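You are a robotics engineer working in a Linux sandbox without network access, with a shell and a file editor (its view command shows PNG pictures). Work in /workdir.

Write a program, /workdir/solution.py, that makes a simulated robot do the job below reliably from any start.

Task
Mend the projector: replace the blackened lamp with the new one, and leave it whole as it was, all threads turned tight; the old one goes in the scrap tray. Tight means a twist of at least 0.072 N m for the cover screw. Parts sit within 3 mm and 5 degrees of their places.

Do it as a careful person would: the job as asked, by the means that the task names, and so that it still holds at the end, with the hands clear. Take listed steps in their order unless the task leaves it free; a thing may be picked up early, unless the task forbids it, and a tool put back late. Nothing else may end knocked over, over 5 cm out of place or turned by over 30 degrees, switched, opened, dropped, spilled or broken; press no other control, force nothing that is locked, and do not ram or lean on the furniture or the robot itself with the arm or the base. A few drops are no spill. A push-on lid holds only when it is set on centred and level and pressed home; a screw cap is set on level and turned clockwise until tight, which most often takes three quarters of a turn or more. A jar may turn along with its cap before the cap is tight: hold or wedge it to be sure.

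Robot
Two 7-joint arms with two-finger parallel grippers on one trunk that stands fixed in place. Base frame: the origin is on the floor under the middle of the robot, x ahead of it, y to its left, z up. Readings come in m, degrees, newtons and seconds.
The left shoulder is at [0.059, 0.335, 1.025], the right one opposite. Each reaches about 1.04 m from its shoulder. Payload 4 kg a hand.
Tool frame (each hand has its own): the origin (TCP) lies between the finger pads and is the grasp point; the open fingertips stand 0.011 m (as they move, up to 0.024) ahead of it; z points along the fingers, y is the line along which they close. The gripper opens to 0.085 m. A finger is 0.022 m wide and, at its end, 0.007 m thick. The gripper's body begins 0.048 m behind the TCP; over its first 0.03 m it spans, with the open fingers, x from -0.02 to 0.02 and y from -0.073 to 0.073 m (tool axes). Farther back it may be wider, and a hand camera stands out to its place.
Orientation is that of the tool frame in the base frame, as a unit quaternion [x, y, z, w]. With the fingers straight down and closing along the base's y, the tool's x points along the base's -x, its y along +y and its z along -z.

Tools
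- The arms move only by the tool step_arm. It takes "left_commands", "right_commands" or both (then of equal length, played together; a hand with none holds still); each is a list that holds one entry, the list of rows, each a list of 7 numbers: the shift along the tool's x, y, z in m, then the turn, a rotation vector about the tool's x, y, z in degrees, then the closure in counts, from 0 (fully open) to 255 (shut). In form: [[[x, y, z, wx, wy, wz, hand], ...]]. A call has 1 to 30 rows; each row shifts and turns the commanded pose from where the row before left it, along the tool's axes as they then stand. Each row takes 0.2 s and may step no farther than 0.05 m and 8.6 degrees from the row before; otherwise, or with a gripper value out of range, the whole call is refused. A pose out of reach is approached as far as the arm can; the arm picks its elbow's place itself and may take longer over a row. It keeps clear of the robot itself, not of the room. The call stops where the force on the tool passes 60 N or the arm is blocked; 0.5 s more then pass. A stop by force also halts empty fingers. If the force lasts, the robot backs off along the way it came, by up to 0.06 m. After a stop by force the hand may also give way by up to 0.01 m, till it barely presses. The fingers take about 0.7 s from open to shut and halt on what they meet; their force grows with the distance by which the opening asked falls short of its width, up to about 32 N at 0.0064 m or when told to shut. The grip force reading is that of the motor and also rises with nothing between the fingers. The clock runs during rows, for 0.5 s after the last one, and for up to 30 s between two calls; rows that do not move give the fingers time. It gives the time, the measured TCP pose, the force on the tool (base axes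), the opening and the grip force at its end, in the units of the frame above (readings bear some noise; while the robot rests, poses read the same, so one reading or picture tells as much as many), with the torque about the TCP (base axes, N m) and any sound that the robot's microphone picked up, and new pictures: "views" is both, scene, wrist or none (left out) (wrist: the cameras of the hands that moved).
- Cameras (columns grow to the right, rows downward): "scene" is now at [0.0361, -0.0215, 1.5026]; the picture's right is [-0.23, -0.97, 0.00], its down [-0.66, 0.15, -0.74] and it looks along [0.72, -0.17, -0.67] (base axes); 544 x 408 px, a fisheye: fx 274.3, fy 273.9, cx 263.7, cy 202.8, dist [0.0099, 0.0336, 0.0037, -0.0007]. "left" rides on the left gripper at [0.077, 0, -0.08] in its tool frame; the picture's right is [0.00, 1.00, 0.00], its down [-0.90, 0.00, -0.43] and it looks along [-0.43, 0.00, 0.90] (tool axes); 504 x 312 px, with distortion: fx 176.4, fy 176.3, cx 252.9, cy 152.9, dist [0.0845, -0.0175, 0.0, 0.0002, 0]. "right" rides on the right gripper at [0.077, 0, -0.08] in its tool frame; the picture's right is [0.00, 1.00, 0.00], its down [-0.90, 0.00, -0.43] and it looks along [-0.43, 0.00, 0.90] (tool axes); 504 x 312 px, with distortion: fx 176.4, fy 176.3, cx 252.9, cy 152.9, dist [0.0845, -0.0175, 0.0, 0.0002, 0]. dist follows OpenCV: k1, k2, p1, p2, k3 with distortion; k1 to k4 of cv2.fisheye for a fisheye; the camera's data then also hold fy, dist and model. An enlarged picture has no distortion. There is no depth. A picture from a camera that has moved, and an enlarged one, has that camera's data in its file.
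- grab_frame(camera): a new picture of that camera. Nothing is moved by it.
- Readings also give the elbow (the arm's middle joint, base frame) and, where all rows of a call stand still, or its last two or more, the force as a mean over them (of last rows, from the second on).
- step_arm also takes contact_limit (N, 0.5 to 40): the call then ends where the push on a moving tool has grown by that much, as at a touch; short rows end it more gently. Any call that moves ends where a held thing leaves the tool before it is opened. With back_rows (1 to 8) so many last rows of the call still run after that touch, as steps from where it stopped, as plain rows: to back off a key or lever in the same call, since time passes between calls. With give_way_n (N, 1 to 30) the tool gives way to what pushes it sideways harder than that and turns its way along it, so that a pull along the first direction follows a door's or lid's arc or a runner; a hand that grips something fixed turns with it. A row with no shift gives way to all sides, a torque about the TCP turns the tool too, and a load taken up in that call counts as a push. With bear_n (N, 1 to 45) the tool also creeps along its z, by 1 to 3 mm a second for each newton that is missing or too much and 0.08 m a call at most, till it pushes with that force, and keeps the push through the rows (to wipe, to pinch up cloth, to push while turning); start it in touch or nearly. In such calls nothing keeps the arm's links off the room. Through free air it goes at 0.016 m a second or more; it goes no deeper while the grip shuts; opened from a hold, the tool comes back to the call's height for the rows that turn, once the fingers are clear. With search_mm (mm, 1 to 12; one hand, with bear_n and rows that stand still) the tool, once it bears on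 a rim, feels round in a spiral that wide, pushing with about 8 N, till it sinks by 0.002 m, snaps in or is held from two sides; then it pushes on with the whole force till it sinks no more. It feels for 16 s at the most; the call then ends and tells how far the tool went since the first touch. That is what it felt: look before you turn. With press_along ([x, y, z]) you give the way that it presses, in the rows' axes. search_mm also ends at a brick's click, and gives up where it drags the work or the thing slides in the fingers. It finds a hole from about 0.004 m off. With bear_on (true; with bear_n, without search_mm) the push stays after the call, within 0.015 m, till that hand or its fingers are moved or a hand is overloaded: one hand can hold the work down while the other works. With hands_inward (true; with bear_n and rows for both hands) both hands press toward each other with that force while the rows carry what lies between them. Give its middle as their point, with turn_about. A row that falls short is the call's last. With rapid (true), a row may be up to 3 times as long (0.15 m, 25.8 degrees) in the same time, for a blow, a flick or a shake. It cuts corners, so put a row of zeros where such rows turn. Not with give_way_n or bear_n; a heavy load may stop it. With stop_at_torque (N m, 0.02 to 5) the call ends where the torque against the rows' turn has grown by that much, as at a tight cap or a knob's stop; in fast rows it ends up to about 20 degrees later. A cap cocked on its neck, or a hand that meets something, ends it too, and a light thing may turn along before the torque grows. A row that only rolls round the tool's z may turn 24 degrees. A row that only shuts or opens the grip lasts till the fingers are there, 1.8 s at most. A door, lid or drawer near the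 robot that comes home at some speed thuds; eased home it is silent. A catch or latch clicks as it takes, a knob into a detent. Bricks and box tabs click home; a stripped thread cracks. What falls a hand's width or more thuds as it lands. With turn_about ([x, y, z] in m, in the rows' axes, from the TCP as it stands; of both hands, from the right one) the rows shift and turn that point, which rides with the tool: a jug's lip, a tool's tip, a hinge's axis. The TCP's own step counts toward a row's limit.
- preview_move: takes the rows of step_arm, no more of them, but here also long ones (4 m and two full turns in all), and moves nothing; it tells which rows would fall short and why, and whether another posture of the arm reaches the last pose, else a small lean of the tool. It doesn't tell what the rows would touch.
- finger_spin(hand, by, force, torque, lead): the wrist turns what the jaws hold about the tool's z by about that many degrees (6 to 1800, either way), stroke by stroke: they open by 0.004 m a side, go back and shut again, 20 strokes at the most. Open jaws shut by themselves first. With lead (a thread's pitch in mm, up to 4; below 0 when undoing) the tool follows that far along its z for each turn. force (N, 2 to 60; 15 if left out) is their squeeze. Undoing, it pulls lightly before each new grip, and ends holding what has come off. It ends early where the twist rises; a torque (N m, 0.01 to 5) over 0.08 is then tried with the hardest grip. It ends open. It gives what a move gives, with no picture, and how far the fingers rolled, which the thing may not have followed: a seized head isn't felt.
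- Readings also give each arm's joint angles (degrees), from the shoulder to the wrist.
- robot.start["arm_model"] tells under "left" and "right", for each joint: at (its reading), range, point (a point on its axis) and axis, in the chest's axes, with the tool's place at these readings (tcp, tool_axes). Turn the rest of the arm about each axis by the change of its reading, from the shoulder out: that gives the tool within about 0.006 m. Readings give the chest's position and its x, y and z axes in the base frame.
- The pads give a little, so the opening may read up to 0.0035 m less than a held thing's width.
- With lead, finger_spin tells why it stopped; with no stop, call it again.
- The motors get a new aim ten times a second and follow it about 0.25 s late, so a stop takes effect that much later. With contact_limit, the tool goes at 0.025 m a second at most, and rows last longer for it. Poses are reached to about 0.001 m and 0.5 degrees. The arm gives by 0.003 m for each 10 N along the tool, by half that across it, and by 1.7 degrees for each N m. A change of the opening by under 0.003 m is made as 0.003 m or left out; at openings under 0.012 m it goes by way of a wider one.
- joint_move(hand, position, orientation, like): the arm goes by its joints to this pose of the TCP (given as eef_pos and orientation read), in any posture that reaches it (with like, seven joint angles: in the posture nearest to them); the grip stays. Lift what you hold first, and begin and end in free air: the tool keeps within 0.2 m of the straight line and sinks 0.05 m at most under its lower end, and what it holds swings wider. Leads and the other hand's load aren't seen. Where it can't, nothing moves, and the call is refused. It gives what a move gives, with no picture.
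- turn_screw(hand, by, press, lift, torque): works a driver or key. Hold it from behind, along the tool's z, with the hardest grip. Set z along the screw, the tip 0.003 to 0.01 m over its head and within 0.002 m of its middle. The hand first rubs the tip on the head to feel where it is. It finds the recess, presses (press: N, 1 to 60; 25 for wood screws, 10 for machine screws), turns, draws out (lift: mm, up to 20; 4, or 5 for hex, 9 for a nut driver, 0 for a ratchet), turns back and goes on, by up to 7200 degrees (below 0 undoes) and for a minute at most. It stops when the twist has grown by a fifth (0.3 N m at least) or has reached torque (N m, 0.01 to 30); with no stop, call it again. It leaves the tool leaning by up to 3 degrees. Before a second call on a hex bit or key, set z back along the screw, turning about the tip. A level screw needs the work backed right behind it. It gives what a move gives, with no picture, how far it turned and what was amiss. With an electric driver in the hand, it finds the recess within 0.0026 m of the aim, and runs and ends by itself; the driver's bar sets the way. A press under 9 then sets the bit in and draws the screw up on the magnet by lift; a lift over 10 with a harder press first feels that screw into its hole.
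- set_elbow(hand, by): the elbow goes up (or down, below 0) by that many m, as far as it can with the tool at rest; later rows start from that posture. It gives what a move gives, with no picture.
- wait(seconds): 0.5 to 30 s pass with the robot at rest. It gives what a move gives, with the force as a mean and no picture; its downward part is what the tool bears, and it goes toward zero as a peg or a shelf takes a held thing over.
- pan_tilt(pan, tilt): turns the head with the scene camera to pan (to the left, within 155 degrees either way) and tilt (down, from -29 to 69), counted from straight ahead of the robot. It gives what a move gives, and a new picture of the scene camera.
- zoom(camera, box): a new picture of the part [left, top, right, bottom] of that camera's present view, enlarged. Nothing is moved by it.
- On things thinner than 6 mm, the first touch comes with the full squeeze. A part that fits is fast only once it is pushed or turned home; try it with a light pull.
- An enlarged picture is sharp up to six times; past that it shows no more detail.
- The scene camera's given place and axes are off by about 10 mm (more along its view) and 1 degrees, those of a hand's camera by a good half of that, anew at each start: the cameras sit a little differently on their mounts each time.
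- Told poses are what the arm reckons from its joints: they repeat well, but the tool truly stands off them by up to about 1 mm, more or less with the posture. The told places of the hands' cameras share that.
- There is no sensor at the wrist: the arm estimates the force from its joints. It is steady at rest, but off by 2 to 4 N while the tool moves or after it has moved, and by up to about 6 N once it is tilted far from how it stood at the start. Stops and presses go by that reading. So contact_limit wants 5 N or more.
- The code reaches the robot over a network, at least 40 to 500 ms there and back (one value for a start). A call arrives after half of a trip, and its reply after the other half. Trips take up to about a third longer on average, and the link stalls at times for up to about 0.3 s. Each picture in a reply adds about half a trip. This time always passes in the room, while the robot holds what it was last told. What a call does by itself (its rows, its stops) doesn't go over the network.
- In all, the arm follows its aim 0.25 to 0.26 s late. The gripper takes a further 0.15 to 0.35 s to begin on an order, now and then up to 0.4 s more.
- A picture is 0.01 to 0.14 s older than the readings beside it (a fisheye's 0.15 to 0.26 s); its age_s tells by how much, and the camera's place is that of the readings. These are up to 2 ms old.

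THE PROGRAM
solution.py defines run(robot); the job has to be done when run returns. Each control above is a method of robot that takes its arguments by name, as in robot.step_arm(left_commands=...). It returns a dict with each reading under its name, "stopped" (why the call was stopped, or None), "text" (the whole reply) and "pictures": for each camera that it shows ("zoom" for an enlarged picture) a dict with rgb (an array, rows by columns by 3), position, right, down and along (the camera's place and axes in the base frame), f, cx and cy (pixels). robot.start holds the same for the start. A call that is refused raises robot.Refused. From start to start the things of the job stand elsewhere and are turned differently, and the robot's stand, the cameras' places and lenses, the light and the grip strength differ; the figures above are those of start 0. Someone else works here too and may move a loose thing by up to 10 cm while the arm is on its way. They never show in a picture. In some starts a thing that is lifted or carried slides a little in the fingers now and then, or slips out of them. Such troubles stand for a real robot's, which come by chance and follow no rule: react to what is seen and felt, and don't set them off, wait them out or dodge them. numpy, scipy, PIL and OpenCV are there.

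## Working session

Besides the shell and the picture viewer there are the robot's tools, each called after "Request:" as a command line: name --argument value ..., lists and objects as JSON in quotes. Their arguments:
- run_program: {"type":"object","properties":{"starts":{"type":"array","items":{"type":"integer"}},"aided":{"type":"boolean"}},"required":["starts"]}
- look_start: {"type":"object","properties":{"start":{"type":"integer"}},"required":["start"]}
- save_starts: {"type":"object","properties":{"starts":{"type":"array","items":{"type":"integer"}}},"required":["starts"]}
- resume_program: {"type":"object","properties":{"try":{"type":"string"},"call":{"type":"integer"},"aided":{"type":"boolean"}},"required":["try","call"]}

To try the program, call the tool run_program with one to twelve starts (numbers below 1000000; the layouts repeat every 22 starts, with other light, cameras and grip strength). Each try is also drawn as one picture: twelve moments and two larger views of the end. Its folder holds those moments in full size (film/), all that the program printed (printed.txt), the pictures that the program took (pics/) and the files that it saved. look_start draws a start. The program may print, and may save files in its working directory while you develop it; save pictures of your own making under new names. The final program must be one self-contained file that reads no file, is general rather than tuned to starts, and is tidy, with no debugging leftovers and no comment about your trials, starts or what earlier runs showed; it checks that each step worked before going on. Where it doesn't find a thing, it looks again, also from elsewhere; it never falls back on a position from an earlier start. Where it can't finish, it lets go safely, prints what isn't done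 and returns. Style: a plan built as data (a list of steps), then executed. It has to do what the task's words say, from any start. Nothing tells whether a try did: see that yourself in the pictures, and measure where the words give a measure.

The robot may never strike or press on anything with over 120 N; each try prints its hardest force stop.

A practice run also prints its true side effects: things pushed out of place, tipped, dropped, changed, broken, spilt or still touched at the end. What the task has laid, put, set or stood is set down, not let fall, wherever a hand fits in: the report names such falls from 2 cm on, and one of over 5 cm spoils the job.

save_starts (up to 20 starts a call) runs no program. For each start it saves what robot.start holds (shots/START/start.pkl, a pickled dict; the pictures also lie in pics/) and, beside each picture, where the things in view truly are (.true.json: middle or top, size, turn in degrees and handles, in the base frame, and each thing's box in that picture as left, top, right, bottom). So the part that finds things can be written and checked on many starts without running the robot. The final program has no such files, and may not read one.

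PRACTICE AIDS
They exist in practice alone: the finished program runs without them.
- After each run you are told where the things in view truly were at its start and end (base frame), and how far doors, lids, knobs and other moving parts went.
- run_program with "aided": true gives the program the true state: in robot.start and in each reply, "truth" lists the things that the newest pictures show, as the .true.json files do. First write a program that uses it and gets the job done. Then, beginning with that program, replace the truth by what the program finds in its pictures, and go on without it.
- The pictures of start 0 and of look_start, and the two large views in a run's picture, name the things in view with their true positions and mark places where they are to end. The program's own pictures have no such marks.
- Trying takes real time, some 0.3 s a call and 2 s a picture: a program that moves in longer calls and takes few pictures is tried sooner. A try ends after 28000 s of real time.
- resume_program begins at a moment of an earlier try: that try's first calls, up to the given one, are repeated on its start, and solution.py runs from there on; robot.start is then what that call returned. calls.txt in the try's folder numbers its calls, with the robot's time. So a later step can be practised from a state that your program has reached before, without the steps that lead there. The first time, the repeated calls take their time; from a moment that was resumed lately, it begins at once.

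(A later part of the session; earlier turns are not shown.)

```bash
cd /workdir && cat src/20_vision*
```

```text
# ---------------------------------------------------------------------------------------------------- vision

Match = namedtuple("Match", "pose score")
FAINT_EDGE = 0.012  # a slope of brightness, per pixel, that grain alone can give
UNSEEN = -9999 - 9999j  # the pixel of a point that another thing hides


class View:
    """An undistorted picture, with the poses of its camera and of the hand or head that took it."""

    def __init__(self, picture, hand, mount):
        self.hand, self.camera = hand, hand @ mount
        self.eye, self.axes = self.camera[:3, 3], self.camera[:3, :3]
        self.f, self.centre = picture["f"], complex(picture["cx"], picture["cy"])
        self.rgb = picture["rgb"].astype(np.float32) / max(picture["rgb"].mean(), 1)
        self.slopes, self.in_the_way = {}, []

    def project(self, points):
        """Pixels as complex numbers: column + 1j * row."""
        local = (np.asarray(points) - self.eye) @ self.axes
        return self.f * (local[..., 0] + 1j * local[..., 1]) / np.maximum(local[..., 2], MM) + self.centre

    def ray(self, pixel):
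        offset = (pixel - self.centre) / self.f
        return unit(self.axes @ [offset.real, offset.imag, 1])

    def shows(self, pixels, margin=0):
        rows, columns = self.rgb.shape[:2]
        return ((pixels.real >= margin) & (pixels.real <= columns - 1 - margin)
                & (pixels.imag >= margin) & (pixels.imag <= rows - 1 - margin))

    def scale(self, point):
        """Pixels per metre at that point."""
        return self.f / max((point - self.eye) @ self.axes[:, 2], MM)

    def slope(self, tint, blur):
        """The way and steepness in which a tint falls off; for tint None, any change, with its angle doubled."""
        if (tint, blur) not in self.slopes:
            image = cv2.GaussianBlur(self.rgb if tint is None else self.rgb @ np.float32(tint), (0, 0), blur)
            fall = -(cv2.Sobel(image, -1, 1, 0) + 1j * cv2.Sobel(image, -1, 0, 1)) / 8
            if tint is None:
                square = (fall ** 2).mean(axis=2)
                fall = square / np.sqrt(np.abs(square) + 1e-12)
            self.slopes[tint, blur] = fall.astype(np.complex64)
        return self.slopes[tint, blur]

    def edges(self, tint, blur):
        """The slope, with all clear edges made equally steep."""
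        if (tint, -blur) not in self.slopes:
            fall = self.slope(tint, blur)
            self.slopes[tint, -blur] = fall / np.hypot(np.abs(fall), np.float32(FAINT_EDGE / blur))
        return self.slopes[tint, -blur]


def told_axes(picture):
    return Rotation.from_matrix(np.stack([picture["right"], picture["down"], picture["along"]], axis=1)).as_matrix()


def best(matches):
    return max(matches, key=lambda match: match.score, default=Match(None, -1))


def ranked(matches):
    return sorted(matches, key=lambda match: -match.score)


def pick_up_pixels(image, pixels):
    return map_coordinates(image, [pixels.imag, pixels.real], order=1)


def outline(view, shapes, pose, spacing):
    """For each tint: points along the outline of its shapes, with their pixels and outward normals."""
    tints, points, normals = [], [], []
    for shape in shapes:
        if shape.tint is HIDES:
            continue
        corners = view.project(apply(pose, shape.points))
        hull = cv2.convexHull(np.float32([corners.real, corners.imag]).T.copy(), returnPoints=False)[:, 0]
        loop = np.array([0, 1]) if len(corners) == 2 else np.append(hull, hull[0])
        run = np.append(0, np.cumsum(np.abs(np.diff(corners[loop]))))
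        area = abs(np.sum(corners[loop[:-1]].conj() * corners[loop[1:]]).imag) / 2
        if len(corners) > 2 and not shape.solid and area < 1.7 * run[-1]:
            continue  # a patch too thin to be made out
        count = int(np.clip(run[-1] / spacing, 3, 80))
        at = np.interp((np.arange(count) + 0.5) * run[-1] / count, run, np.arange(len(loop)))
        side = np.minimum(at.astype(int), len(loop) - 2)
        a, b, share = loop[side], loop[side + 1], (at - side)[:, None]
        tints += [shape.tint] * count
        points.append(apply(pose, shape.points[a] * (1 - share) + shape.points[b] * share))
        normals.append(-1j * np.exp(1j * np.angle(corners[b] - corners[a])))
    if not tints:
        return []
    points, normals = np.vstack(points), np.concatenate(normals)
    facing = in_sight(view.eye, points, [(shapes, pose)])
    pixels = np.where(in_sight(view.eye, points, view.in_the_way), view.project(points), UNSEEN)
    groups = {tint: facing & [tint == other for other in tints] for tint in dict.fromkeys(tints)}
    return [(tint, points[group], pixels[group], normals[group]) for tint, group in groups.items() if group.any()]


def agreement(slope, normals, tint):
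    return (slope * np.conj(normals if tint else normals ** 2)).real


def score(view, shapes, pose):
    """How well the picture's edges run along the outline: 0 by chance, 1 at best, and less if little of it shows."""
    votes, shown, total = 0, 0, 0
    for tint, _, pixels, normals in outline(view, shapes, pose, 3):
        seen = view.shows(pixels, 2)
        votes += agreement(pick_up_pixels(view.edges(tint, 1.2), pixels[seen]), normals[seen], tint).sum()
        shown, total = shown + seen.sum(), total + len(pixels)
    return float(votes / max(shown, 0.4 * total, 25))


def slide(view, shapes, pose, reach, blur, normal=Z):
    """The best match that is found by shifting the pose up to reach, in a plane with that normal."""
    middle = apply(pose, middle_of(shapes))
    span = int(reach * view.scale(middle)) + 2
    rows, columns = view.rgb.shape[:2]
    votes, count = np.zeros((2 * span + 1, 2 * span + 1), np.float32), 0
    for tint, _, pixels, normals in outline(view, shapes, pose, 2.5 * blur):
        edges = view.edges(tint, blur)
        count += len(pixels)
        for pixel, weight in zip(np.round(pixels), np.conj(normals if tint else normals ** 2).astype(np.complex64)):
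            top, left = int(pixel.imag) - span, int(pixel.real) - span
            r0, r1 = max(top, 0), min(top + 2 * span + 1, rows)
            c0, c1 = max(left, 0), min(left + 2 * span + 1, columns)
            if r0 < r1 and c0 < c1:
                votes[r0 - top:r1 - top, c0 - left:c1 - left] += (edges[r0:r1, c0:c1] * weight).real
    row, column = np.unravel_index(votes.argmax(), votes.shape)
    ray = view.ray(view.project(middle) + complex(column - span, row - span))
    moved = view.eye + ray * ((middle - view.eye) @ normal) / (ray @ normal)
    return Match(shifted(pose, moved - middle), float(votes.max()) / max(count, 15))


def fit(views, shapes, pose, slack, reaches=(6, 4, 3, 2, 1.5), pivot=None):
    """Draw the outline onto the nearest edges, looking for them less far in each round."""
    moved = np.zeros(6)
    for reach in reaches:
        about = apply(pose, middle_of(shapes)) if pivot is None else pivot
        steps = np.arange(-reach - 0.5, reach + 0.6, 0.5)
        levers, gaps = [np.zeros((0, 6))], [np.zeros(0)]
        for view in views:
            for tint, points, pixels, normals in outline(view, shapes, pose, 4):
                line = pixels[:, None] + steps * normals[:, None]
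                steep = agreement(pick_up_pixels(view.slope(tint, 1.2), line), normals[:, None], tint)
                peak = steep[:, 1:-1].argmax(axis=1) + 1
                before, best, after = (steep[np.arange(len(peak)), peak + k] for k in (-1, 0, 1))
                gap = steps[peak] + 0.25 * (before - after) / np.minimum(before - 2 * best + after, -1e-9)
                good = (best > FAINT_EDGE) & (best >= np.maximum(before, after)) & view.shows(pixels, reach + 2)
                offset = (pixels - view.centre) / view.f
                push = np.stack([normals.real, normals.imag, -(offset * np.conj(normals)).real], axis=1) @ view.axes.T
                push *= (view.f / np.maximum((points - view.eye) @ view.axes[:, 2], MM))[:, None]
                levers.append(np.hstack([push, np.cross(points - about, push)])[good] @ slack)
                gaps.append(gap[good])
        levers, gaps, step = np.vstack(levers), np.concatenate(gaps), np.zeros(6)
        for _ in range(5):
            weights = 1 / (1 + (3 * (gaps - levers @ step) / reach) ** 2)
            step = np.linalg.solve((levers.T * weights) @ levers + np.eye(6), (levers.T * weights) @ gaps - moved)
        moved += step
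        shift, spin = np.split(slack @ step, 2)
        pose = shifted(turned_about(pose, about, np.degrees(spin)), shift)
    return Match(pose, float(np.mean([score(view, shapes, pose) for view in views])))


def locate(view, shapes, guesses, reach, slack):
    """The best match within reach of one of the guesses, the likeliest first; slack gives a pose's freedom."""
    blur = float(np.clip(round(1.5 * MM * view.scale(guesses[0][:3, 3])), 1, 3))
    rough = ranked(slide(view, shapes, guess, reach, blur) for guess in guesses)
    return best(fit([view], shapes, pose, slack(pose)) for pose in [guesses[0]] + [match.pose for match in rough[:3]])


def spots_round(centre, radius, spacing):
    ticks = spacing * np.arange(-int(radius / spacing), int(radius / spacing) + 1)
    return centre + np.dstack([*np.meshgrid(ticks, ticks), np.zeros((len(ticks),) * 2)])


def sightings(views, part, shapes, centre, radius):
    """Rough matches for a part that rests within radius of a spot, best first.  The last view is the widest."""
    spacing, found = max(0.5 * part.radius, 0.07), []
    for spot in spots_round(centre, radius + spacing / 2, spacing).reshape(-1, 3):
        poses = part.poses_at(spot)
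        middle = apply(poses[0], part.middle)
        margins = [(part.radius + spacing / 2) * view.scale(middle) for view in views[:-1]] + [0]
        view = next((v for v, margin in zip(views, margins) if v.shows(v.project(middle), margin)), None)
        if not view or distance(spot, centre) > radius + spacing / 2:
            continue
        if part.share_in_sight(poses[0], view.eye, view.in_the_way) > 0.3:
            blur = float(np.clip(round(0.06 * part.radius * view.scale(middle)), 1, 3))
            hidden, view.in_the_way = view.in_the_way, []
            matches = ranked(slide(view, shapes, pose, 0.6 * spacing, blur) for pose in poses)
            found += [(match, view) for match in matches[:2]]
            view.in_the_way = hidden
    found.sort(key=lambda pair: -pair[0].score)
    fitted = [fit([view], shapes, match.pose, part.slack(match.pose), (8, 6, 4, 3, 2)) for match, view in found[:16]]
    distinct = []
    for match in ranked(fitted):
        if all(distance(match.pose[:3, 3], other.pose[:3, 3]) > 0.03 for other in distinct):
            distinct.append(match)
    return distinct


def bare_room(view, spots, sample):
    """For a grid of spots: how many cells it is to the rim of the plain surface that most of the sample lies on."""
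    pixels, image = view.project(spots), np.log(0.02 + cv2.GaussianBlur(view.rgb, (0, 0), 1))
    colours = np.dstack([pick_up_pixels(image[..., channel], pixels) for channel in range(3)])
    edges = pick_up_pixels(np.abs(view.slope(None, 1)), pixels)

    def alike(some, colour, tolerance=0.12):
        return (np.ptp(some - colour, axis=-1) < tolerance) & (abs(some[..., 1] - colour[1]) < 0.35)

    sample = sample & alike(colours, max(colours[sample][::10], key=lambda one: alike(colours[sample], one).sum()))
    usual = np.median(colours[sample], axis=0)
    grain = np.percentile(np.ptp(colours[sample] - usual, axis=-1), 30)
    bare = view.shows(pixels, 3) & alike(colours, usual, 0.015 + 4.3 * grain)
    bare &= edges < 0.02 + 3 * np.median(edges[sample])
    patches = cv2.connectedComponents(cv2.erode(np.uint8(bare), np.ones((3, 3))), connectivity=4)[1]
    return 1 + cv2.distanceTransform(np.uint8((patches > 0) & np.isin(patches, patches[sample])), cv2.DIST_L2, 5)
```

```bash
cd /workdir && cat src/30_arm*
```

```text
# --------------------------------------------------------------------------------------------------- the robot

UPPER_ARM, FOREARM, WRIST_TO_TCP, LONGEST_REACH = 0.4207, 0.3144, 0.3095, 0.727
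EASY_JOINTS = (-22, 19, -17, 84, 6, 78, 149)
CAMERA_MOUNT = frame((0.077, 0, -0.08)) @ turn(-25.5 * Y) @ turn(90 * Z)
FULL_OPENING, OPENING_PER_COUNT = 0.0853, 0.0003345
PAD_DEPTH = 0.012  # from the fingertips back to the middle of the pads
HOVER = 0.085  # a grip begins and ends this far over its place
HAND = [block((-20, 20), (-73, 73), (-110, -48)), block((-48, 48), (-48, 48), (-310, -78)),
        block((48, 96), (-16, 16), (-110, -72)), block((48, 72), (-50, 50), (-200, -145))]

Posture = namedtuple("Posture", "reach lean bend twist")


def fingertips_ahead(opening):
    """How far the fingertips stand ahead of the TCP: they swing forward as they close."""
    return np.sqrt(0.05715 ** 2 - (opening / 2 - 0.0062) ** 2) - 0.0331


@lru_cache
def fingers(opening):
    inner, tip = opening / 2 / MM, fingertips_ahead(opening) / MM
    return [shape for side in (-1, 1) for shape in (
        block((-11, 11), (side * inner, side * (inner + 8)), (tip - 21, tip)),
        block((-11, 11), (side * inner, side * (inner + 14)), (tip - 39, tip - 21)),
        block((-15, 15), (side * inner, side * (inner + 28)), (-48, tip - 39)))]


def roll_between(start, goal):
    swung = turn(swing_between(start[:3, 2], goal[:3, 2])) @ start
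    return turn_of(inverse(swung) @ goal)[2]


def line(start, goal, step, full_turns=0):
    """Poses along the straight way to the goal; the hand rolls the shortest way, and so many full turns more."""
    swing, roll = swing_between(start[:3, 2], goal[:3, 2]), roll_between(start, goal) + 360 * full_turns
    way = goal[:3, 3] - start[:3, 3]
    count = 1 + int(max(np.linalg.norm(way) / step, np.hypot(np.linalg.norm(swing), roll) / 8))
    return [shifted(turned_about(start, start[:3, 3], share * swing), share * way) @ turn(share * roll * Z)
            for share in np.arange(1, count + 1) / count]


def arc(start, point, angle, step):
    """Poses along a turn about the vertical through a point."""
    count = 1 + int(abs(angle) / step)
    return [turned_about(start, point, angle * share * Z) for share in np.arange(1, count + 1) / count]


class Head:
    """The camera that overlooks the table."""

    def __init__(self, robot):
        self.robot, self.lens, self.mount = robot, robot.start["pictures"]["scene"], np.eye(4)

    def face(self, point):
        way = point - self.lens["position"]
        reply = self.robot.pan_tilt(pan=float(bearing(way)), tilt=float(min(angle_between(way, Z) - 90, 69)))
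        self.lens = reply["pictures"]["scene"]

    def look(self, point, radius):
        """An enlarged picture of what lies within radius of the point."""
        way = (point - self.lens["position"]) @ told_axes(self.lens)
        pixel = [self.lens["cx"], self.lens["cy"]] + self.lens["f"] * np.radians(angle_between(way, Z)) * unit(way[:2])
        half = np.clip(self.lens["f"] * np.arctan(radius / np.linalg.norm(way)), 45, 200)
        pixel = np.clip(pixel, half, np.array(self.lens["rgb"].shape[1::-1]) - half)
        box = [round(edge) for edge in (*(pixel - half), *(pixel + half))]
        picture = self.robot.zoom(camera="scene", box=box)["pictures"]["zoom"]
        return View(picture, frame(picture["position"], told_axes(picture)), self.mount)

    def overview(self, centre):
        self.face(centre)
        across = unit(np.cross(Z, centre - self.lens["position"]))
        return [self.look(centre + shift * across, 0.35) for shift in (0, 0.33, -0.33)] + [self.look(centre, 0.9)]

    def calibrate(self, shapes, pose):
        """Find how the camera really sits, from where it sees a thing whose pose is known."""
        middle, slack = apply(pose, middle_of(shapes)), freedom((10, 10, 10), (1, 1, 1))
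        self.face(middle)
        view = self.look(middle, 0.2)
        match = slide(view, shapes, pose, 0.06, 2, view.axes[:, 2])
        match = fit([view], shapes, match.pose, slack, (12, 8, 6, 4, 3, 2), view.eye)
        if match.score > 0.5:
            self.mount = inverse(view.hand) @ pose @ inverse(match.pose) @ view.camera


class Chain:
    """An arm's joints.  The robot follows a path with the least turning of them, so their course can be foreseen."""

    def __init__(self, start, name):
        model = start["arm_model"][name]
        self.chest = frame(start["chest position"], np.transpose(start["chest axes"]))
        self.tool = frame(model["tcp"], Rotation.from_matrix(np.transpose(model["tool_axes"])).as_matrix())
        self.at, self.stops, self.points, self.axes = (np.array(model[key]) for key in ("at", "range", "point", "axis"))

    def forward(self, joints):
        """The tool's pose, and a point and the direction of each joint's axis."""
        pose, points, axes = self.chest, [], []
        for angle, point, axis in zip(joints - self.at, self.points, unit(self.axes)):
            points.append(apply(pose, point))
            axes.append(pose[:3, :3] @ axis)
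            pose = pose @ frame(point) @ turn(angle * axis) @ frame(-point)
        return pose @ self.tool, np.array(points), np.array(axes)

    def pose(self, joints):
        return self.forward(joints)[0]

    def course(self, joints, poses, margin):
        """The joints at each of the poses, as far as they keep that margin from their stops and need not leap."""
        found = []
        for goal in poses:
            last = joints
            for _ in range(3):
                pose, points, axes = self.forward(joints)
                levers = np.hstack([np.cross(axes, pose[:3, 3] - points), axes]).T
                error = [*(goal - pose)[:3, 3], *np.radians(turn_of(goal @ inverse(pose)))]
                joints = joints + np.degrees(np.linalg.pinv(levers) @ error)
            room = np.minimum(joints - self.stops[:, 0], self.stops[:, 1] - joints).min()
            if room < margin or abs(joints - last).max() > 25 or np.linalg.norm(error) > MM:
                break
            found.append(joints)
        return found


class Arm:
    def __init__(self, robot, name, side):
        self.robot, self.name, self.side = robot, name, side
        self.chain = Chain(robot.start, name)
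        self.shoulder = np.array([0.059, 0.335 * side, 1.025])
        self.lens, self.mount = robot.start["pictures"][name], CAMERA_MOUNT
        self.closure = 0
        self.held = self.hold = self.grip = None  # the part in the fingers, its hold, and its pose in the tool frame
        self.stuck = False
        self.read(robot.start)

    def read(self, reply):
        axes = Rotation.from_quat(reply[self.name + "_orientation"]).as_matrix()
        self.pose = frame(reply[self.name + "_eef_pos"], axes)
        self.opening = reply[self.name + "_gripper_width"]
        self.lift = reply[self.name + "_contact_force"][2]
        self.joints = np.array(reply[self.name + "_joint angles"])
        self.twist = -self.side * self.joints[6]
        if self.held and self.opening < self.hold.width - 0.008:
            raise Trouble(f"the {self.give_up().name} slipped out of the fingers")

    def give_up(self):
        part, self.held = self.held, None
        part.lost_at = apply(self.pose @ self.grip, part.middle)
        return part

    # What it can reach.

    def bearing_to(self, point):
        return bearing(point - self.shoulder)

    def posture(self, pose):
        """With the elbow up: the wrist's distance from the shoulder, the upper arm's lean and the wrist's angles."""
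        span = pose[:3, 3] - WRIST_TO_TCP * pose[:3, 2] - self.shoulder
        reach = np.linalg.norm(span)
        along = (FOREARM ** 2 - UPPER_ARM ** 2 + reach ** 2) / (2 * reach)
        up = unit(Z - span * span[2] / reach ** 2)
        forearm = along * span / reach - np.sqrt(max(FOREARM ** 2 - along ** 2, 0)) * up
        hinge = np.cross(forearm, pose[:3, 2]) @ pose[:3, :3]
        return Posture(reach, angle_between(span, Z) - angle_between(span, span - forearm),
                       angle_between(forearm, pose[:3, 2]), np.degrees(np.arctan2(hinge[0], -hinge[1])))

    def strain(self, pose):
        """How near the pose is to the arm's limits: 0 is at ease, and infinity is beyond them."""
        reach, lean, bend, twist = self.posture(pose)
        shares = [(reach - 0.67) / (LONGEST_REACH - 0.67), (0.4 - reach) / 0.1, (22 - lean) / 14, (bend - 100) / 12,
                  (40 - bend) / 25, (abs(twist) - 110) / 50]
        return np.inf if max(shares) > 1 else float(np.sum(np.maximum(shares, 0) ** 2))

    def is_tangled(self):
        """Whether the arm got stuck, or its shoulder or wrist has bent over to the other side."""
        return self.stuck or min(self.joints[1], self.joints[5]) < 0

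    def joint_move(self, pose, like):
        """Go to the pose by the joints, and tell whether the robot found a way."""
        try:
            self.read(self.robot.joint_move(hand=self.name, position=pose[:3, 3].tolist(), like=like.tolist(),
                                            orientation=Rotation.from_matrix(pose[:3, :3]).as_quat().tolist()))
        except self.robot.Refused:
            return False
        return True

    def turn_joints(self, joints):
        """Rise, then turn all joints together to these angles: at one go, or else in short stages."""
        joints, goal = np.array(joints), self.chain.pose(joints)
        if self.pose[2, 3] < goal[2, 3] - 0.02:
            self.play(self.rows(line(self.pose, self.drawn_in(at_least(self.pose, goal[2, 3])), 0.02)))
        if not self.joint_move(goal, joints):
            for stages_left in range(8, 0, -1):
                like = self.joints + (joints - self.joints) / stages_left
                pose = at_least(self.chain.pose(like), goal[2, 3])
                if not self.joint_move(pose, like):
                    self.play(self.rows(line(self.pose, pose, 0.01)) + self.still())
        self.stuck = abs(self.joints - joints).max() > 25
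        if self.stuck:
            raise Trouble(f"the {self.name} arm cannot change its posture")

    def raise_elbow(self):
        """Over many moves the elbow wanders off to the side, and the joints come near their ends."""
        if abs(self.joints[2]) > 40:
            self.read(self.robot.set_elbow(hand=self.name, by=0.3))

    def drawn_in(self, pose):
        """The pose, brought towards the shoulder as far as is needed to reach it."""
        inward = unit((self.shoulder - pose[:3, 3]) * [1, 1, 0])
        for _ in range(100):
            if self.posture(pose).reach < LONGEST_REACH:
                break
            pose = shifted(pose, 3 * MM * inward)
        return pose

    # Moving.

    def rows(self, poses):
        rows, last = [], self.pose
        for pose in poses:
            change = inverse(last) @ pose
            shift, spin = change[:3, 3].round(4), turn_of(change).round(1)
            rows.append([*shift.tolist(), *spin.tolist(), self.closure])
            last = last @ frame(shift) @ turn(spin)
        return rows

    def still(self):
        return [[0] * 6 + [self.closure]]

    def play(self, rows, **options):
        """Run the rows, and tell whether the arm was stopped on the way."""
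        for first in range(0, len(rows), 30):
            reply = self.robot.step_arm(**{self.name + "_commands": [rows[first:first + 30]]}, **options)
            self.read(reply)
            if reply["stopped"]:
                return True
        return False

    def is_at(self, goal, within, degrees):
        return is_near(self.pose, goal, within, degrees)

    def move(self, goal, full_turns=0):
        self.play(self.rows(line(self.pose, goal, 0.035, full_turns)) + self.still())
        if not self.is_at(goal, 0.006, 2):
            self.play(self.rows(line(self.pose, goal, 0.02)) + self.still())
        if not self.is_at(goal, 0.02, 6):
            self.stuck = True
            raise Trouble(f"the {self.name} arm did not get where it should")

    def settle(self, goal):
        """Take out what is left of the error at the end of a move."""
        for _ in range(4):
            if self.is_at(goal, 0.4 * MM, 0.3):
                return
            self.play(self.rows(line(self.pose, goal, 0.01)) + self.still(), contact_limit=12)

    def roll_to(self, pose, way):
        """Roll the hand that way about its own axis, till it is turned like the pose."""
        angle = way * ((way * roll_between(self.pose, pose) + 10) % 360 - 10)
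        count = 1 + int(abs(angle) / 23)
        self.play([[0, 0, 0, 0, 0, round(angle / count, 2), self.closure]] * count)

    def feel_to(self, goal, step=0.005, limit=10):
        """Go slowly towards the goal, and tell whether something was touched."""
        return self.play(self.rows(line(self.pose, goal, step)), contact_limit=limit)

    def touch_down(self, depth, limit=6):
        return self.feel_to(shifted(self.pose, -depth * Z), MM, limit)

    def pressing(self, force):
        """The options for a call that presses down with so much more than the force that is read now."""
        return {"bear_n": float(max(self.lift + force, 1)), "press_along": (-Z @ self.pose[:3, :3]).tolist()}

    def travel(self, goal, height):
        """Go up to the height, across and down, turning the wrist the way round that its stops allow."""
        def above(pose):
            return self.drawn_in(at_least(pose, height))

        def full_turns():
            return round((self.twist - self.posture(above(goal)).twist - roll_between(self.pose, goal)) / 360)

        if full_turns() or not self.is_at(goal, 0.03, 20):
            if self.pose[2, 3] < height - 0.01:
                self.move(above(self.pose))
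            self.move(above(goal), full_turns())
        if not self.is_at(goal, 0.003, 1):
            self.move(goal)

    def open_to(self, opening):
        closure = int(np.clip((FULL_OPENING - opening) / OPENING_PER_COUNT, 0, 255))
        if closure != self.closure:
            self.closure = closure
            self.play(self.still())

    def release(self, hold):
        """Open the fingers a little, and draw them off upwards before they spread."""
        start = self.pose
        self.open_to(hold.width + 0.016)
        self.feel_to(shifted(start, 0.04 * Z))
        self.move(self.drawn_in(shifted(start, HOVER * Z)))
        self.open_to(FULL_OPENING)

    # Seeing.

    def picture(self, left=0, top=0, width=504):
        box = [round(left), round(top), round(left + width), min(round(top + width * 312 / 504), 312)]
        picture = self.robot.zoom(camera=self.name, box=box)["pictures"]["zoom"]
        view = View(picture, frame(self.pose[:3, 3], told_axes(picture) @ CAMERA_MOUNT[:3, :3].T), self.mount)
        view.in_the_way = [(fingers(round(self.opening, 3)), view.hand)]
        return view

    def overview(self):
        return [self.picture(left, top, 300) for top, left in product((0, 126), (0, 204))] + [self.picture()]

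    def look(self, point, radius):
        """An enlarged picture of what lies within radius of the point."""
        x, y, depth = apply(inverse(self.pose @ self.mount), point)
        depth = max(depth, 0.02)
        offset, (k1, k2) = complex(x, y) / depth, self.lens["dist"][:2]
        square = min(abs(offset), 1.5) ** 2
        offset *= 1 + k1 * square + k2 * square ** 2
        pixel = complex(self.lens["cx"], self.lens["cy"]) + self.lens["f"] * offset
        height = np.clip(2.2 * self.lens["f"] * radius / depth, 52, 312)
        width = height * 504 / 312
        return self.picture(np.clip(pixel.real - width / 2, 0, 504 - width),
                            np.clip(pixel.imag - height / 2, 0, 312 - height), width)

    def calibrate(self):
        """Find how the camera really sits on the hand, from where it sees the open fingers.  Tells if that worked."""
        self.open_to(FULL_OPENING)
        whole, *close = self.picture(), self.picture(20, 150, 252), self.picture(232, 150, 252)
        for view in [whole, *close]:
            view.in_the_way = []
        hand, along, slack = whole.hand, whole.axes[:, 2], freedom((4, 4, 4), (0.5, 0.5, 0.5))
        match = best(slide(whole, FINGER_RIMS, shifted(hand, depth * along), 0.014, 2, along)
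                     for depth in np.linspace(-0.016, 0.016, 9))
        match = fit([whole], FINGER_RIMS, match.pose, slack, (8, 5, 3), whole.eye)
        match = fit(close, FINGER_RIMS + FINGER_SEAMS, match.pose, slack, pivot=whole.eye)
        if match.score > 0.7:
            self.mount = inverse(match.pose) @ whole.camera
        return match.score > 0.7

    def check_grip(self):
        """Measure how the part sits in the fingers: it may have slid down, or swung unless it hangs straight."""
        part = self.held
        view = self.look(apply(self.pose @ self.grip, part.middle), part.radius + 0.01)
        pose, hinge = view.hand @ self.grip, view.hand[:3, 1]
        pads = apply(view.hand, (fingertips_ahead(self.opening) - PAD_DEPTH) * Z)
        may_swing = not part.is_round(part.origin)
        slack = freedom((2, 1, 2), (0.3, 3 * may_swing, 2), view.hand[:3, :3])
        guesses = [shifted(turned_about(pose, pads, swing * hinge), MM * (across * np.cross(hinge, Z) - drop * Z))
                   for swing in (range(-32, 33, 4) if may_swing else [0])
                   for across, drop in product((-3, 0, 3), range(-12, 28, 3))]
        rough = sorted(guesses, key=lambda guess: -score(view, part.shapes, guess))
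        matches = [fit([view], part.shapes, guess, slack, (10, 6, 4, 3, 2, 1.5)) for guess in [pose] + rough[:4]]
        match = max(matches, key=lambda m: m.score - 8 * distance(apply(m.pose @ inverse(pose), pads), pads))
        if match.score > 0.5:
            self.grip = inverse(view.hand) @ match.pose

    def height_over(self, place):
        return apply(self.pose @ self.grip - place, self.held.middle)[2]

    def holds_over(self, place, height):
        """Whether the held part is more than that over the place, and has not just slid down in the fingers."""
        if self.height_over(place) > height:
            self.check_grip()
        return self.height_over(place) > height
```

```bash
cd /workdir && cat src/40_bench*
```

```text
# ---------------------------------------------------------------------------------------------------- the bench

FAIR_MATCH, CLEAR_MATCH, SURE_MATCH = 0.45, 0.6, 0.75
ROOMY = 0.02
WORK_AREA = 0.48  # round the projector; farther out there may be a wall
ROBOT_AREA = 0.4  # round the trunk
ALL_ROUND, HALF_ROUND = range(0, 360, 15), range(-90, 90, 10)
SLANTS = (30, 45, 15)
UPRIGHT_LEANS = (0, 5, -5, 10, -10, 15, -15, 20, -20, 25, -25)
# Where the left hand overlooks the table, mirrored for the right one: heading, tilt, roll, x, y and height.
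LOOKOUTS = [(10, 17, 0, 0.53, 0.2, 0.32), (-25, 25, 180, 0.585, 0.09, 0.35), (5, 25, 180, 0.637, 0.385, 0.35)]

Option = namedtuple("Option", "cost arm pose hold", defaults=[None] * 3)


class HeldFast(Trouble):
    """A part does not come away under a light pull."""


def cheapest(options, trouble):
    option = min(options, key=lambda option: option.cost, default=Option(np.inf))
    if option.cost == np.inf:
        raise Trouble(trouble)
    return option


def clearance(boxes, obstacles):
    """The least gap between two sets of boxes, up to ROOMY."""
    low, high = boxes.min(axis=1)[:, None], boxes.max(axis=1)[:, None]
    apart = np.maximum(low - obstacles.max(axis=1), obstacles.min(axis=1) - high).max(axis=2)
    return min([ROOMY] + [gap_between(boxes[i], obstacles[k]) for i, k in np.argwhere(apart < ROOMY)])


def grasps(part, pose, hold):
    """The poses of a hand that holds the part where it rests, each with a cost."""
    if is_upright(pose):
        headings, leans = yaw_of(pose) + np.array(ALL_ROUND if part.is_round(pose) else (0, 180)), UPRIGHT_LEANS
    else:
        headings, leans = bearing(pose[:3, 2]) + np.array(hold.headings), hold.leans
    floor = min(apply(pose, shape.points)[:, 2].min() for shape in part.shapes) + hold.floor_gap
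    for (rank, lean), heading in product(enumerate(leans), headings):
        hand = pointing(heading, lean, 180)
        along = hand[:3, 2]
        tips = apply(pose, hold.height * Z) + PAD_DEPTH * along
        tips += along * max(floor + 0.011 * abs(hand[2, 0]) - tips[2], 0) / along[2]
        yield 0.4 * rank, shifted(hand, tips - fingertips_ahead(hold.width) * along)


class Bench:
    """Keeps track of where the things are, looks for them and carries them about."""

    def __init__(self, robot):
        self.head, self.arms = Head(robot), [Arm(robot, "left", 1), Arm(robot, "right", -1)]
        self.at_work = None
        self.table = 0.75  # a usual height, till the projector has been seen
        self.bad_spots = []  # where a part was to be set down, but no table was felt
        lamp_stances = [resting(0.004, [0]), resting(0.014, range(0, 360, 20), 90)]
        self.projector = Part("projector", PROJECTOR, [resting(DECK_HEIGHT, ALL_ROUND)])
        self.leaflet = Part("leaflet", LEAFLET, [resting(0.137, ALL_ROUND, -60)])
        self.tray = Part("scrap tray", TRAY, [resting(0, HALF_ROUND)])
        self.driver = Part("screwdriver", DRIVER, [resting(0.0155, ALL_ROUND, 83.5)], BY_HANDLE, BY_HANDLE_ANYHOW)
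        self.new_lamp = Part("new lamp", [*LAMP_ENDS, lathe(BULB, LIGHT)], lamp_stances, BY_BULB, BY_BASE)
        self.old_lamp = Part("blackened lamp", [*LAMP_ENDS, lathe(BULB, DARK)], lamp_stances, BY_BULB, BY_BASE)
        self.shield = Part("heat shield", SHIELD, [resting(0.004, [0]), resting(0.022, range(0, 360, 20), 90)],
                           BY_SLEEVE)
        self.cover = Part("cover", COVER, [resting(0.009, HALF_ROUND)], BY_SIDES)
        self.fitted = [self.old_lamp, self.shield, self.cover]
        self.parts = [self.projector, self.leaflet, self.tray, self.driver, self.new_lamp, *self.fitted]

    # Going about.

    def rest(self, arm):
        if arm.is_tangled():
            arm.turn_joints(EASY_JOINTS)
        arm.travel(arm.chain.pose(EASY_JOINTS), self.table + 0.25)

    def make_way(self):
        if self.at_work:
            self.rest(self.at_work)
        self.at_work = None

    def go(self, arm, pose):
        """One arm works at a time: the other one first goes out of its way."""
        if self.at_work is not arm or arm.is_tangled():
            self.make_way()
        self.at_work = arm
        arm.travel(pose, self.table + 0.25)
        arm.raise_elbow()

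    def recover(self):
        """After a mishap: open an empty hand and lift it straight up, clear of everything."""
        for arm in self.arms:
            if not arm.held:
                arm.open_to(min(arm.opening + 0.012, FULL_OPENING))
            if arm.pose[2, 3] < self.table + 0.24:
                arm.feel_to(shifted(arm.pose, 0.03 * Z), limit=20)
                arm.move(arm.drawn_in(shifted(arm.pose, (self.table + 0.25 - arm.pose[2, 3]) * Z)))
            if not arm.held:
                arm.open_to(FULL_OPENING)

    def holder(self, part):
        return next((arm for arm in self.arms if arm.held is part), None)

    def usable_arms(self):
        return [arm for arm in self.arms if arm.held] or self.arms

    def known(self, *but):
        return [part for part in self.parts if part.pose is not None and part not in but]

    def obstacles(self, *but):
        return np.reshape([box for part in self.known(*but) for box in part.boxes(part.pose)], (-1, 8, 3))

    def middle_of_work(self):
        return np.array([0.68, 0, self.table] if self.projector.pose is None
                        else [*self.projector.centre[:2], self.table])

    def effort(self, arm, pose, opening, obstacles, least_gap=0.003, rise=HOVER):
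        """What it costs to bring the hand down to the pose: infinity where that is out of reach or too tight."""
        strain = arm.strain(pose) + arm.strain(shifted(pose, rise * Z))
        if strain == np.inf:
            return np.inf
        boxes = apply(pose, [shape.box for shape in HAND + fingers(opening)])
        astray = (abs(boxes[..., 1]) > 0.5) & (level_distance(boxes, self.middle_of_work()) > WORK_AREA + 0.14)
        if boxes[..., 2].min() < self.table or astray.any() or (arm.side * boxes[..., 1]).min() < -0.26:
            return np.inf
        gap = min(clearance(boxes, obstacles), boxes[:len(HAND), :, 2].min() - self.table - 0.008)
        return strain + 3 * (1 - gap / ROOMY) if gap > least_gap else np.inf

    # Finding things.

    def note(self, part, pose):
        if part is self.cover and pose[:3, 0] @ self.projector.pose[:3, 0] < 0:
            pose = pose @ turn(180 * Z)  # it looks the same from both ends
        part.pose = pose
        if part is self.projector:
            self.table = pose[2, 3] - DECK_HEIGHT
            for inner in self.fitted:
                inner.pose = pose

    def marks(self, part, close):
        """The shapes by which the part is known, from close by or from afar."""
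        if part is not self.projector:
            return part.shapes
        return (DECK if close else PROJECTOR) + (COVER if self.cover in self.fitted else [])

    def what_hides(self, part):
        but = [part, self.tray, *([self.cover] if part is self.projector and self.cover in self.fitted else [])]
        return [(other.shapes, other.pose) for other in self.known(*but)]

    def with_what_hides(self, view, part):
        view.in_the_way += self.what_hides(part)
        view.in_the_way += [(arm.held.shapes, arm.pose @ arm.grip) for arm in self.arms if arm.held]
        return view

    def viewpoint(self, part, pose, point, away, slants):
        """The easiest hand pose for a clear look at a point of the part, from that far and at one of the slants."""
        obstacles, hiding, options = self.obstacles(), self.what_hides(part), []
        for arm, heading, slant in product(self.usable_arms(), ALL_ROUND, slants):
            eye, hand = point - away * pointing(heading, slant)[:3, 2], pointing(heading, slant + 10, 180)
            hand = shifted(hand, eye - apply(hand, arm.mount[:3, 3]))
            cost = self.effort(arm, hand, FULL_OPENING, obstacles, rise=0) + slants.index(slant)
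            if cost < np.inf:
                cost += 2 * distance(arm.pose[:3, 3], eye) + abs(arm.posture(hand).twist - arm.twist) / 180
                options.append(Option(cost + 6 * (1 - part.share_in_sight(pose, eye, hiding)), arm, hand))
        return cheapest(options, f"no hand can look at the {part.name}")

    def examine(self, arm, part, guess, doubt=0.02):
        """Match the part in an enlarged picture of where it is thought to be."""
        middle, radius = apply(guess, part.middle), part.radius
        if part is self.projector:
            middle, radius = apply(guess, 0.04 * Z), 0.06
        view = self.with_what_hides(arm.look(middle, radius + 0.6 * doubt), part)
        guesses = [turned_about(guess, middle, angle * Z) for angle in ([0] if part.is_round(guess) else [0, -7, 7])]
        if not is_upright(part.stances[-1].pose):
            guesses += part.poses_at([*middle[:2], self.table])
        return locate(view, self.marks(part, True), guesses, doubt, part.slack)

    def verify(self, part, guesses):
        """Take a hand's camera close to each of the guesses, till one of them proves to be the part."""
        found = []
        for guess in guesses:
            if best(found).score > SURE_MATCH:
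                break
            try:
                _, arm, pose, _ = self.viewpoint(part, guess, apply(guess, part.middle), part.radius + 0.22, SLANTS)
            except Trouble:
                continue
            self.go(arm, pose)
            found.append(self.examine(arm, part, self.examine(arm, part, guess, 0.045).pose))
        if best(found).score > CLEAR_MATCH:
            self.note(part, best(found).pose)
        return best(found).score > CLEAR_MATCH

    def lookouts(self, arm):
        return [shifted(pointing(heading * arm.side, tilt, roll), (x, y * arm.side, self.table + height))
                for heading, tilt, roll, x, y, height in LOOKOUTS]

    def overviews(self):
        """Sets of pictures of the table: first from the head, then from the hands, the nearest lookout first."""
        self.make_way()
        yield self.head.overview(self.middle_of_work())
        stops = [(arm, pose) for arm in self.usable_arms() for pose in self.lookouts(arm)]
        for arm, pose in sorted(stops, key=lambda stop: distance(stop[1][:3, 3], self.middle_of_work())):
            self.go(arm, pose)
            yield arm.overview()

    def sight(self, part, views):
        radius = WORK_AREA + (0.3 if self.projector.pose is None else 0)
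        views = [self.with_what_hides(view, part) for view in views]
        found = sightings(views, part, self.marks(part, False), self.middle_of_work(), radius)
        return [match for match in found if level_distance(match.pose[:3, 3], 0) > ROBOT_AREA]

    def search(self, part):
        for views in self.overviews():
            if self.verify(part, [match.pose for match in self.sight(part, views)[:3] if match.score > FAIR_MATCH]):
                return
        raise Trouble(f"found no {part.name}")

    def find(self, part):
        """A part that has got lost may have dropped back to where it came from, into its seat, or on the table."""
        if part.pose is None and not self.holder(part):
            likely = []
            if part.lost_at is not None:
                likely = [pose for pose in (part.origin, self.projector.pose)
                          if level_distance(apply(pose, part.middle), part.lost_at) < 0.03]
                likely += part.places([[*part.lost_at[:2], self.table]], part.stances[0], [yaw_of(part.origin)])
            if not self.verify(part, likely):
                self.search(part)

    def confirm(self, arm, part):
        """Make sure of where the part is: someone may have moved it."""
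        match = self.examine(arm, part, part.pose)
        if match.score > CLEAR_MATCH:
            self.note(part, match.pose)
        elif not self.verify(part, [part.pose]):
            self.search(part)

    def approach(self, thing, plan, lookout):
        """Go and look at the thing from the lookout for the planned option; plan anew if it is elsewhere."""
        for _ in range(4):
            option, expected = plan(), thing.pose
            self.go(option.arm, lookout(option))
            self.confirm(option.arm, thing)
            if is_near(expected, thing.pose, 0.012, 10):
                self.go(option.arm, lookout(option))
                return option._replace(pose=thing.pose @ inverse(expected) @ option.pose)
        raise Trouble(f"the {thing.name} is not where it was seen")

    def free_places(self, part, stance, yaws):
        """Poses of the part near the projector where the table or the board is bare all under it, best first."""
        def has_room(place):
            cells = (np.vstack(part.boxes(place)) + apply(place, part.middle) - 2 * spots[0, 0]) / (2 * cell)
            return pick_up_pixels(room, cells[:, 0] + 1j * cells[:, 1]).min() > part.radius / 2

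        cell, centre, found = 0.005, self.middle_of_work(), []
        spots = spots_round(centre, WORK_AREA + 0.07, cell)
        self.make_way()
        self.head.face(centre)
        view = self.head.look(centre, WORK_AREA + 0.1)
        away = {thing: level_distance(spots, thing.centre) - thing.radius for thing in self.known(self.leaflet)}
        room = cell * np.max([bare_room(view, spots, (away[thing] > 0) & (away[thing] < 0.05))
                              for thing in (self.projector, self.tray, self.driver) if thing in away], axis=0)
        apart = np.min([gaps for thing, gaps in away.items() if thing is not part]
                       + [level_distance(spots, bad) - 0.03 for bad in self.bad_spots], axis=0)
        out = level_distance(spots, centre)
        merit = np.minimum(room, 0.08) + 0.5 * np.minimum(apart, 0.14) - 0.1 * out
        for arm in self.usable_arms():
            left = (out < WORK_AREA) & (np.minimum(room, apart) > 0.04)
            left &= abs(level_distance(spots, arm.shoulder) - 0.56) < 0.14
            for _ in range(8):
                if left.any():
                    found.append((merit[left].max(), spots[left][merit[left].argmax()]))
                    left &= level_distance(spots, found[-1][1]) > 0.04
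        found.sort(key=lambda pair: -pair[0])
        return list(filter(has_room, part.places([spot for _, spot in found], stance, yaws)))

    # Carrying things.  A place is a pose of the part, relative to an anchor, or in the base frame without one.

    def choose_place(self, arm, part, hold, grip, anchor, places):
        base = np.eye(4) if anchor is None else anchor.pose
        obstacles = self.obstacles(part, self.tray, *(self.fitted if anchor is self.projector else []))
        options = [Option(self.effort(arm, base @ place @ inverse(grip), hold.opening, obstacles, hold.least_gap)
                          + rank / len(places), arm, base @ place) for rank, place in enumerate(places)]
        return min(options, key=lambda option: option.cost, default=Option(np.inf))

    def choose_grasp(self, part, pose, anchor, places):
        """The easiest way to take the part from the pose to one of the places.  Other holds are a last resort."""
        obstacles = self.obstacles(part)
        options = [Option(10 * rank + cost + self.effort(arm, hand, hold.opening, obstacles, hold.least_gap),
                          arm, hand, hold)
                   for rank, hold in enumerate(part.holds[:1] if is_upright(pose) else part.holds)
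                   for cost, hand in grasps(part, pose, hold) for arm in self.arms]
        chosen, tried = Option(np.inf), 0
        for cost, arm, hand, hold in sorted(options, key=lambda option: option.cost):
            if cost >= chosen.cost or tried > 20:
                break
            cost += self.choose_place(arm, part, hold, inverse(hand) @ pose, anchor, places).cost
            tried += cost < np.inf
            if cost < chosen.cost:
                chosen = Option(cost, arm, hand, hold)
        return chosen

    def can_carry(self, part, anchor, places):
        arm = self.holder(part)
        if arm:
            return self.choose_place(arm, part, arm.hold, arm.grip, anchor, places).cost < np.inf
        return self.choose_grasp(part, part.pose, anchor, places).cost < np.inf

    def seize(self, part, anchor, places):
        """Close the fingers on the part, with a grip that suits one of the places.  Returns the arm and the hold."""
        def plan():
            return cheapest([self.choose_grasp(part, part.pose, anchor, places or [part.pose])],
                            f"no hand can take the {part.name} to its place")

        self.find(part)
        _, arm, grasp, hold = self.approach(self.projector if part in self.fitted else part, plan,
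                                            lambda option: shifted(option.pose, HOVER * Z))
        arm.open_to(hold.opening)
        arm.move(shifted(grasp, 0.05 * Z))
        if arm.feel_to(shifted(grasp, 0.004 * Z)) and not arm.is_at(grasp, 0.008, 2):
            raise Trouble(f"something is in the way of the fingers at the {part.name}")
        for higher in (0, 0.002, 0.004):  # the fingers may close on the holder that the part lies in
            arm.open_to(hold.opening)
            arm.settle(shifted(grasp, higher * Z))
            arm.open_to(0)
            if arm.opening < hold.width + 0.004:
                break
        if not -0.005 < arm.opening - hold.width < 0.004:
            raise Trouble(f"the fingers did not get the {part.name}")
        return arm, hold

    def take(self, part, anchor, places):
        """Pick the part up, unless it is in a hand already, and return the arm."""
        if self.holder(part):
            return self.holder(part)
        arm, hold = self.seize(part, anchor, places)
        grasp, fitted = arm.pose, self.fitted
        arm.held, arm.hold, arm.grip, part.origin, part.pose = part, hold, inverse(grasp) @ part.pose, part.pose, None
        self.fitted = [inner for inner in fitted if inner is not part]
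        if arm.feel_to(shifted(grasp, 0.025 * Z), 0.003, 14 if part is self.cover else 30):
            arm.held, part.pose, self.fitted = None, part.origin, fitted
            arm.feel_to(grasp)
            raise HeldFast(f"the {part.name} is still held fast")
        arm.move(shifted(grasp, HOVER * Z))
        return arm

    def put(self, arm, anchor, places):
        """Set the held part down on the best of the places, let go and look whether it is there."""
        part = arm.held

        def plan():
            return cheapest([self.choose_place(arm, part, arm.hold, arm.grip, anchor, places)],
                            f"no place for the {part.name}")

        def hand_at(place, lift):
            return shifted(place @ inverse(arm.grip), lift * Z)

        def beside(option):
            hand = hand_at(option.pose, HOVER + part.radius - 0.02)
            return arm.drawn_in(shifted(hand, -1.2 * part.radius * unit(hand[:3, 0] * [1, 1, 0])))

        arm.check_grip()
        if anchor is None:
            place = plan().pose
            self.go(arm, hand_at(place, HOVER))
        else:
            place = self.approach(anchor, plan, beside).pose
        arm.move(hand_at(place, HOVER))
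        arm.check_grip()
        arm.move(hand_at(place, HOVER))
        touched = arm.feel_to(hand_at(place, 0.022))
        if not touched:
            arm.settle(hand_at(place, 0.018))
        pressing = arm.pressing(10)
        touched = touched or arm.touch_down(0.033)
        if anchor is self.projector:
            self.push_home(arm, place, pressing)
        elif not touched or arm.holds_over(place, 0.012):
            self.bad_spots.append(place[:3, 3])
            raise Trouble(f"the {part.name} does not rest on the table")
        self.let_go(arm)
        if anchor is self.projector:
            self.check_seat(arm, part)
        else:
            self.confirm(arm, part)

    def let_go(self, arm):
        part = arm.give_up()
        part.pose = arm.pose @ arm.grip
        if is_upright(part.pose):
            part.pose = turned_about(part.pose, part.pose[:3, 3], swing_between(part.pose[:3, 2], Z))
        arm.release(arm.hold)

    def push_home(self, arm, seat, pressing):
        """Press the held part down; if it then stands on the rim, feel it into its seat."""
        arm.play(arm.still() * 4, **pressing)
        if arm.holds_over(seat, 0.003) and arm.height_over(seat) < 0.018:
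            arm.play(arm.still() * 3, search_mm=4, **pressing)
        if arm.holds_over(seat, 0.003):
            raise Trouble(f"the {arm.held.name} does not go into its seat")

    def check_seat(self, arm, part):
        """Look whether the part stands in its seat, and not higher up."""
        others = self.fitted
        self.fitted = others + [part]
        self.confirm(arm, self.projector)
        view = self.with_what_hides(arm.look(part.centre, part.radius + 0.012), part)
        match = best(fit([view], part.shapes, shifted(part.pose, lift * Z), freedom((0.5, 0.5, 1), (0, 0, 0)))
                     for lift in (0, 0.006, 0.013))
        if match.score < FAIR_MATCH or match.pose[2, 3] - part.pose[2, 3] > 0.004:
            self.fitted, part.pose = others, None if match.score < FAIR_MATCH else match.pose
            raise Trouble(f"the {part.name} is not in its seat")

    def carry(self, part, anchor, places):
        self.put(self.take(part, anchor, places), anchor, places)
```

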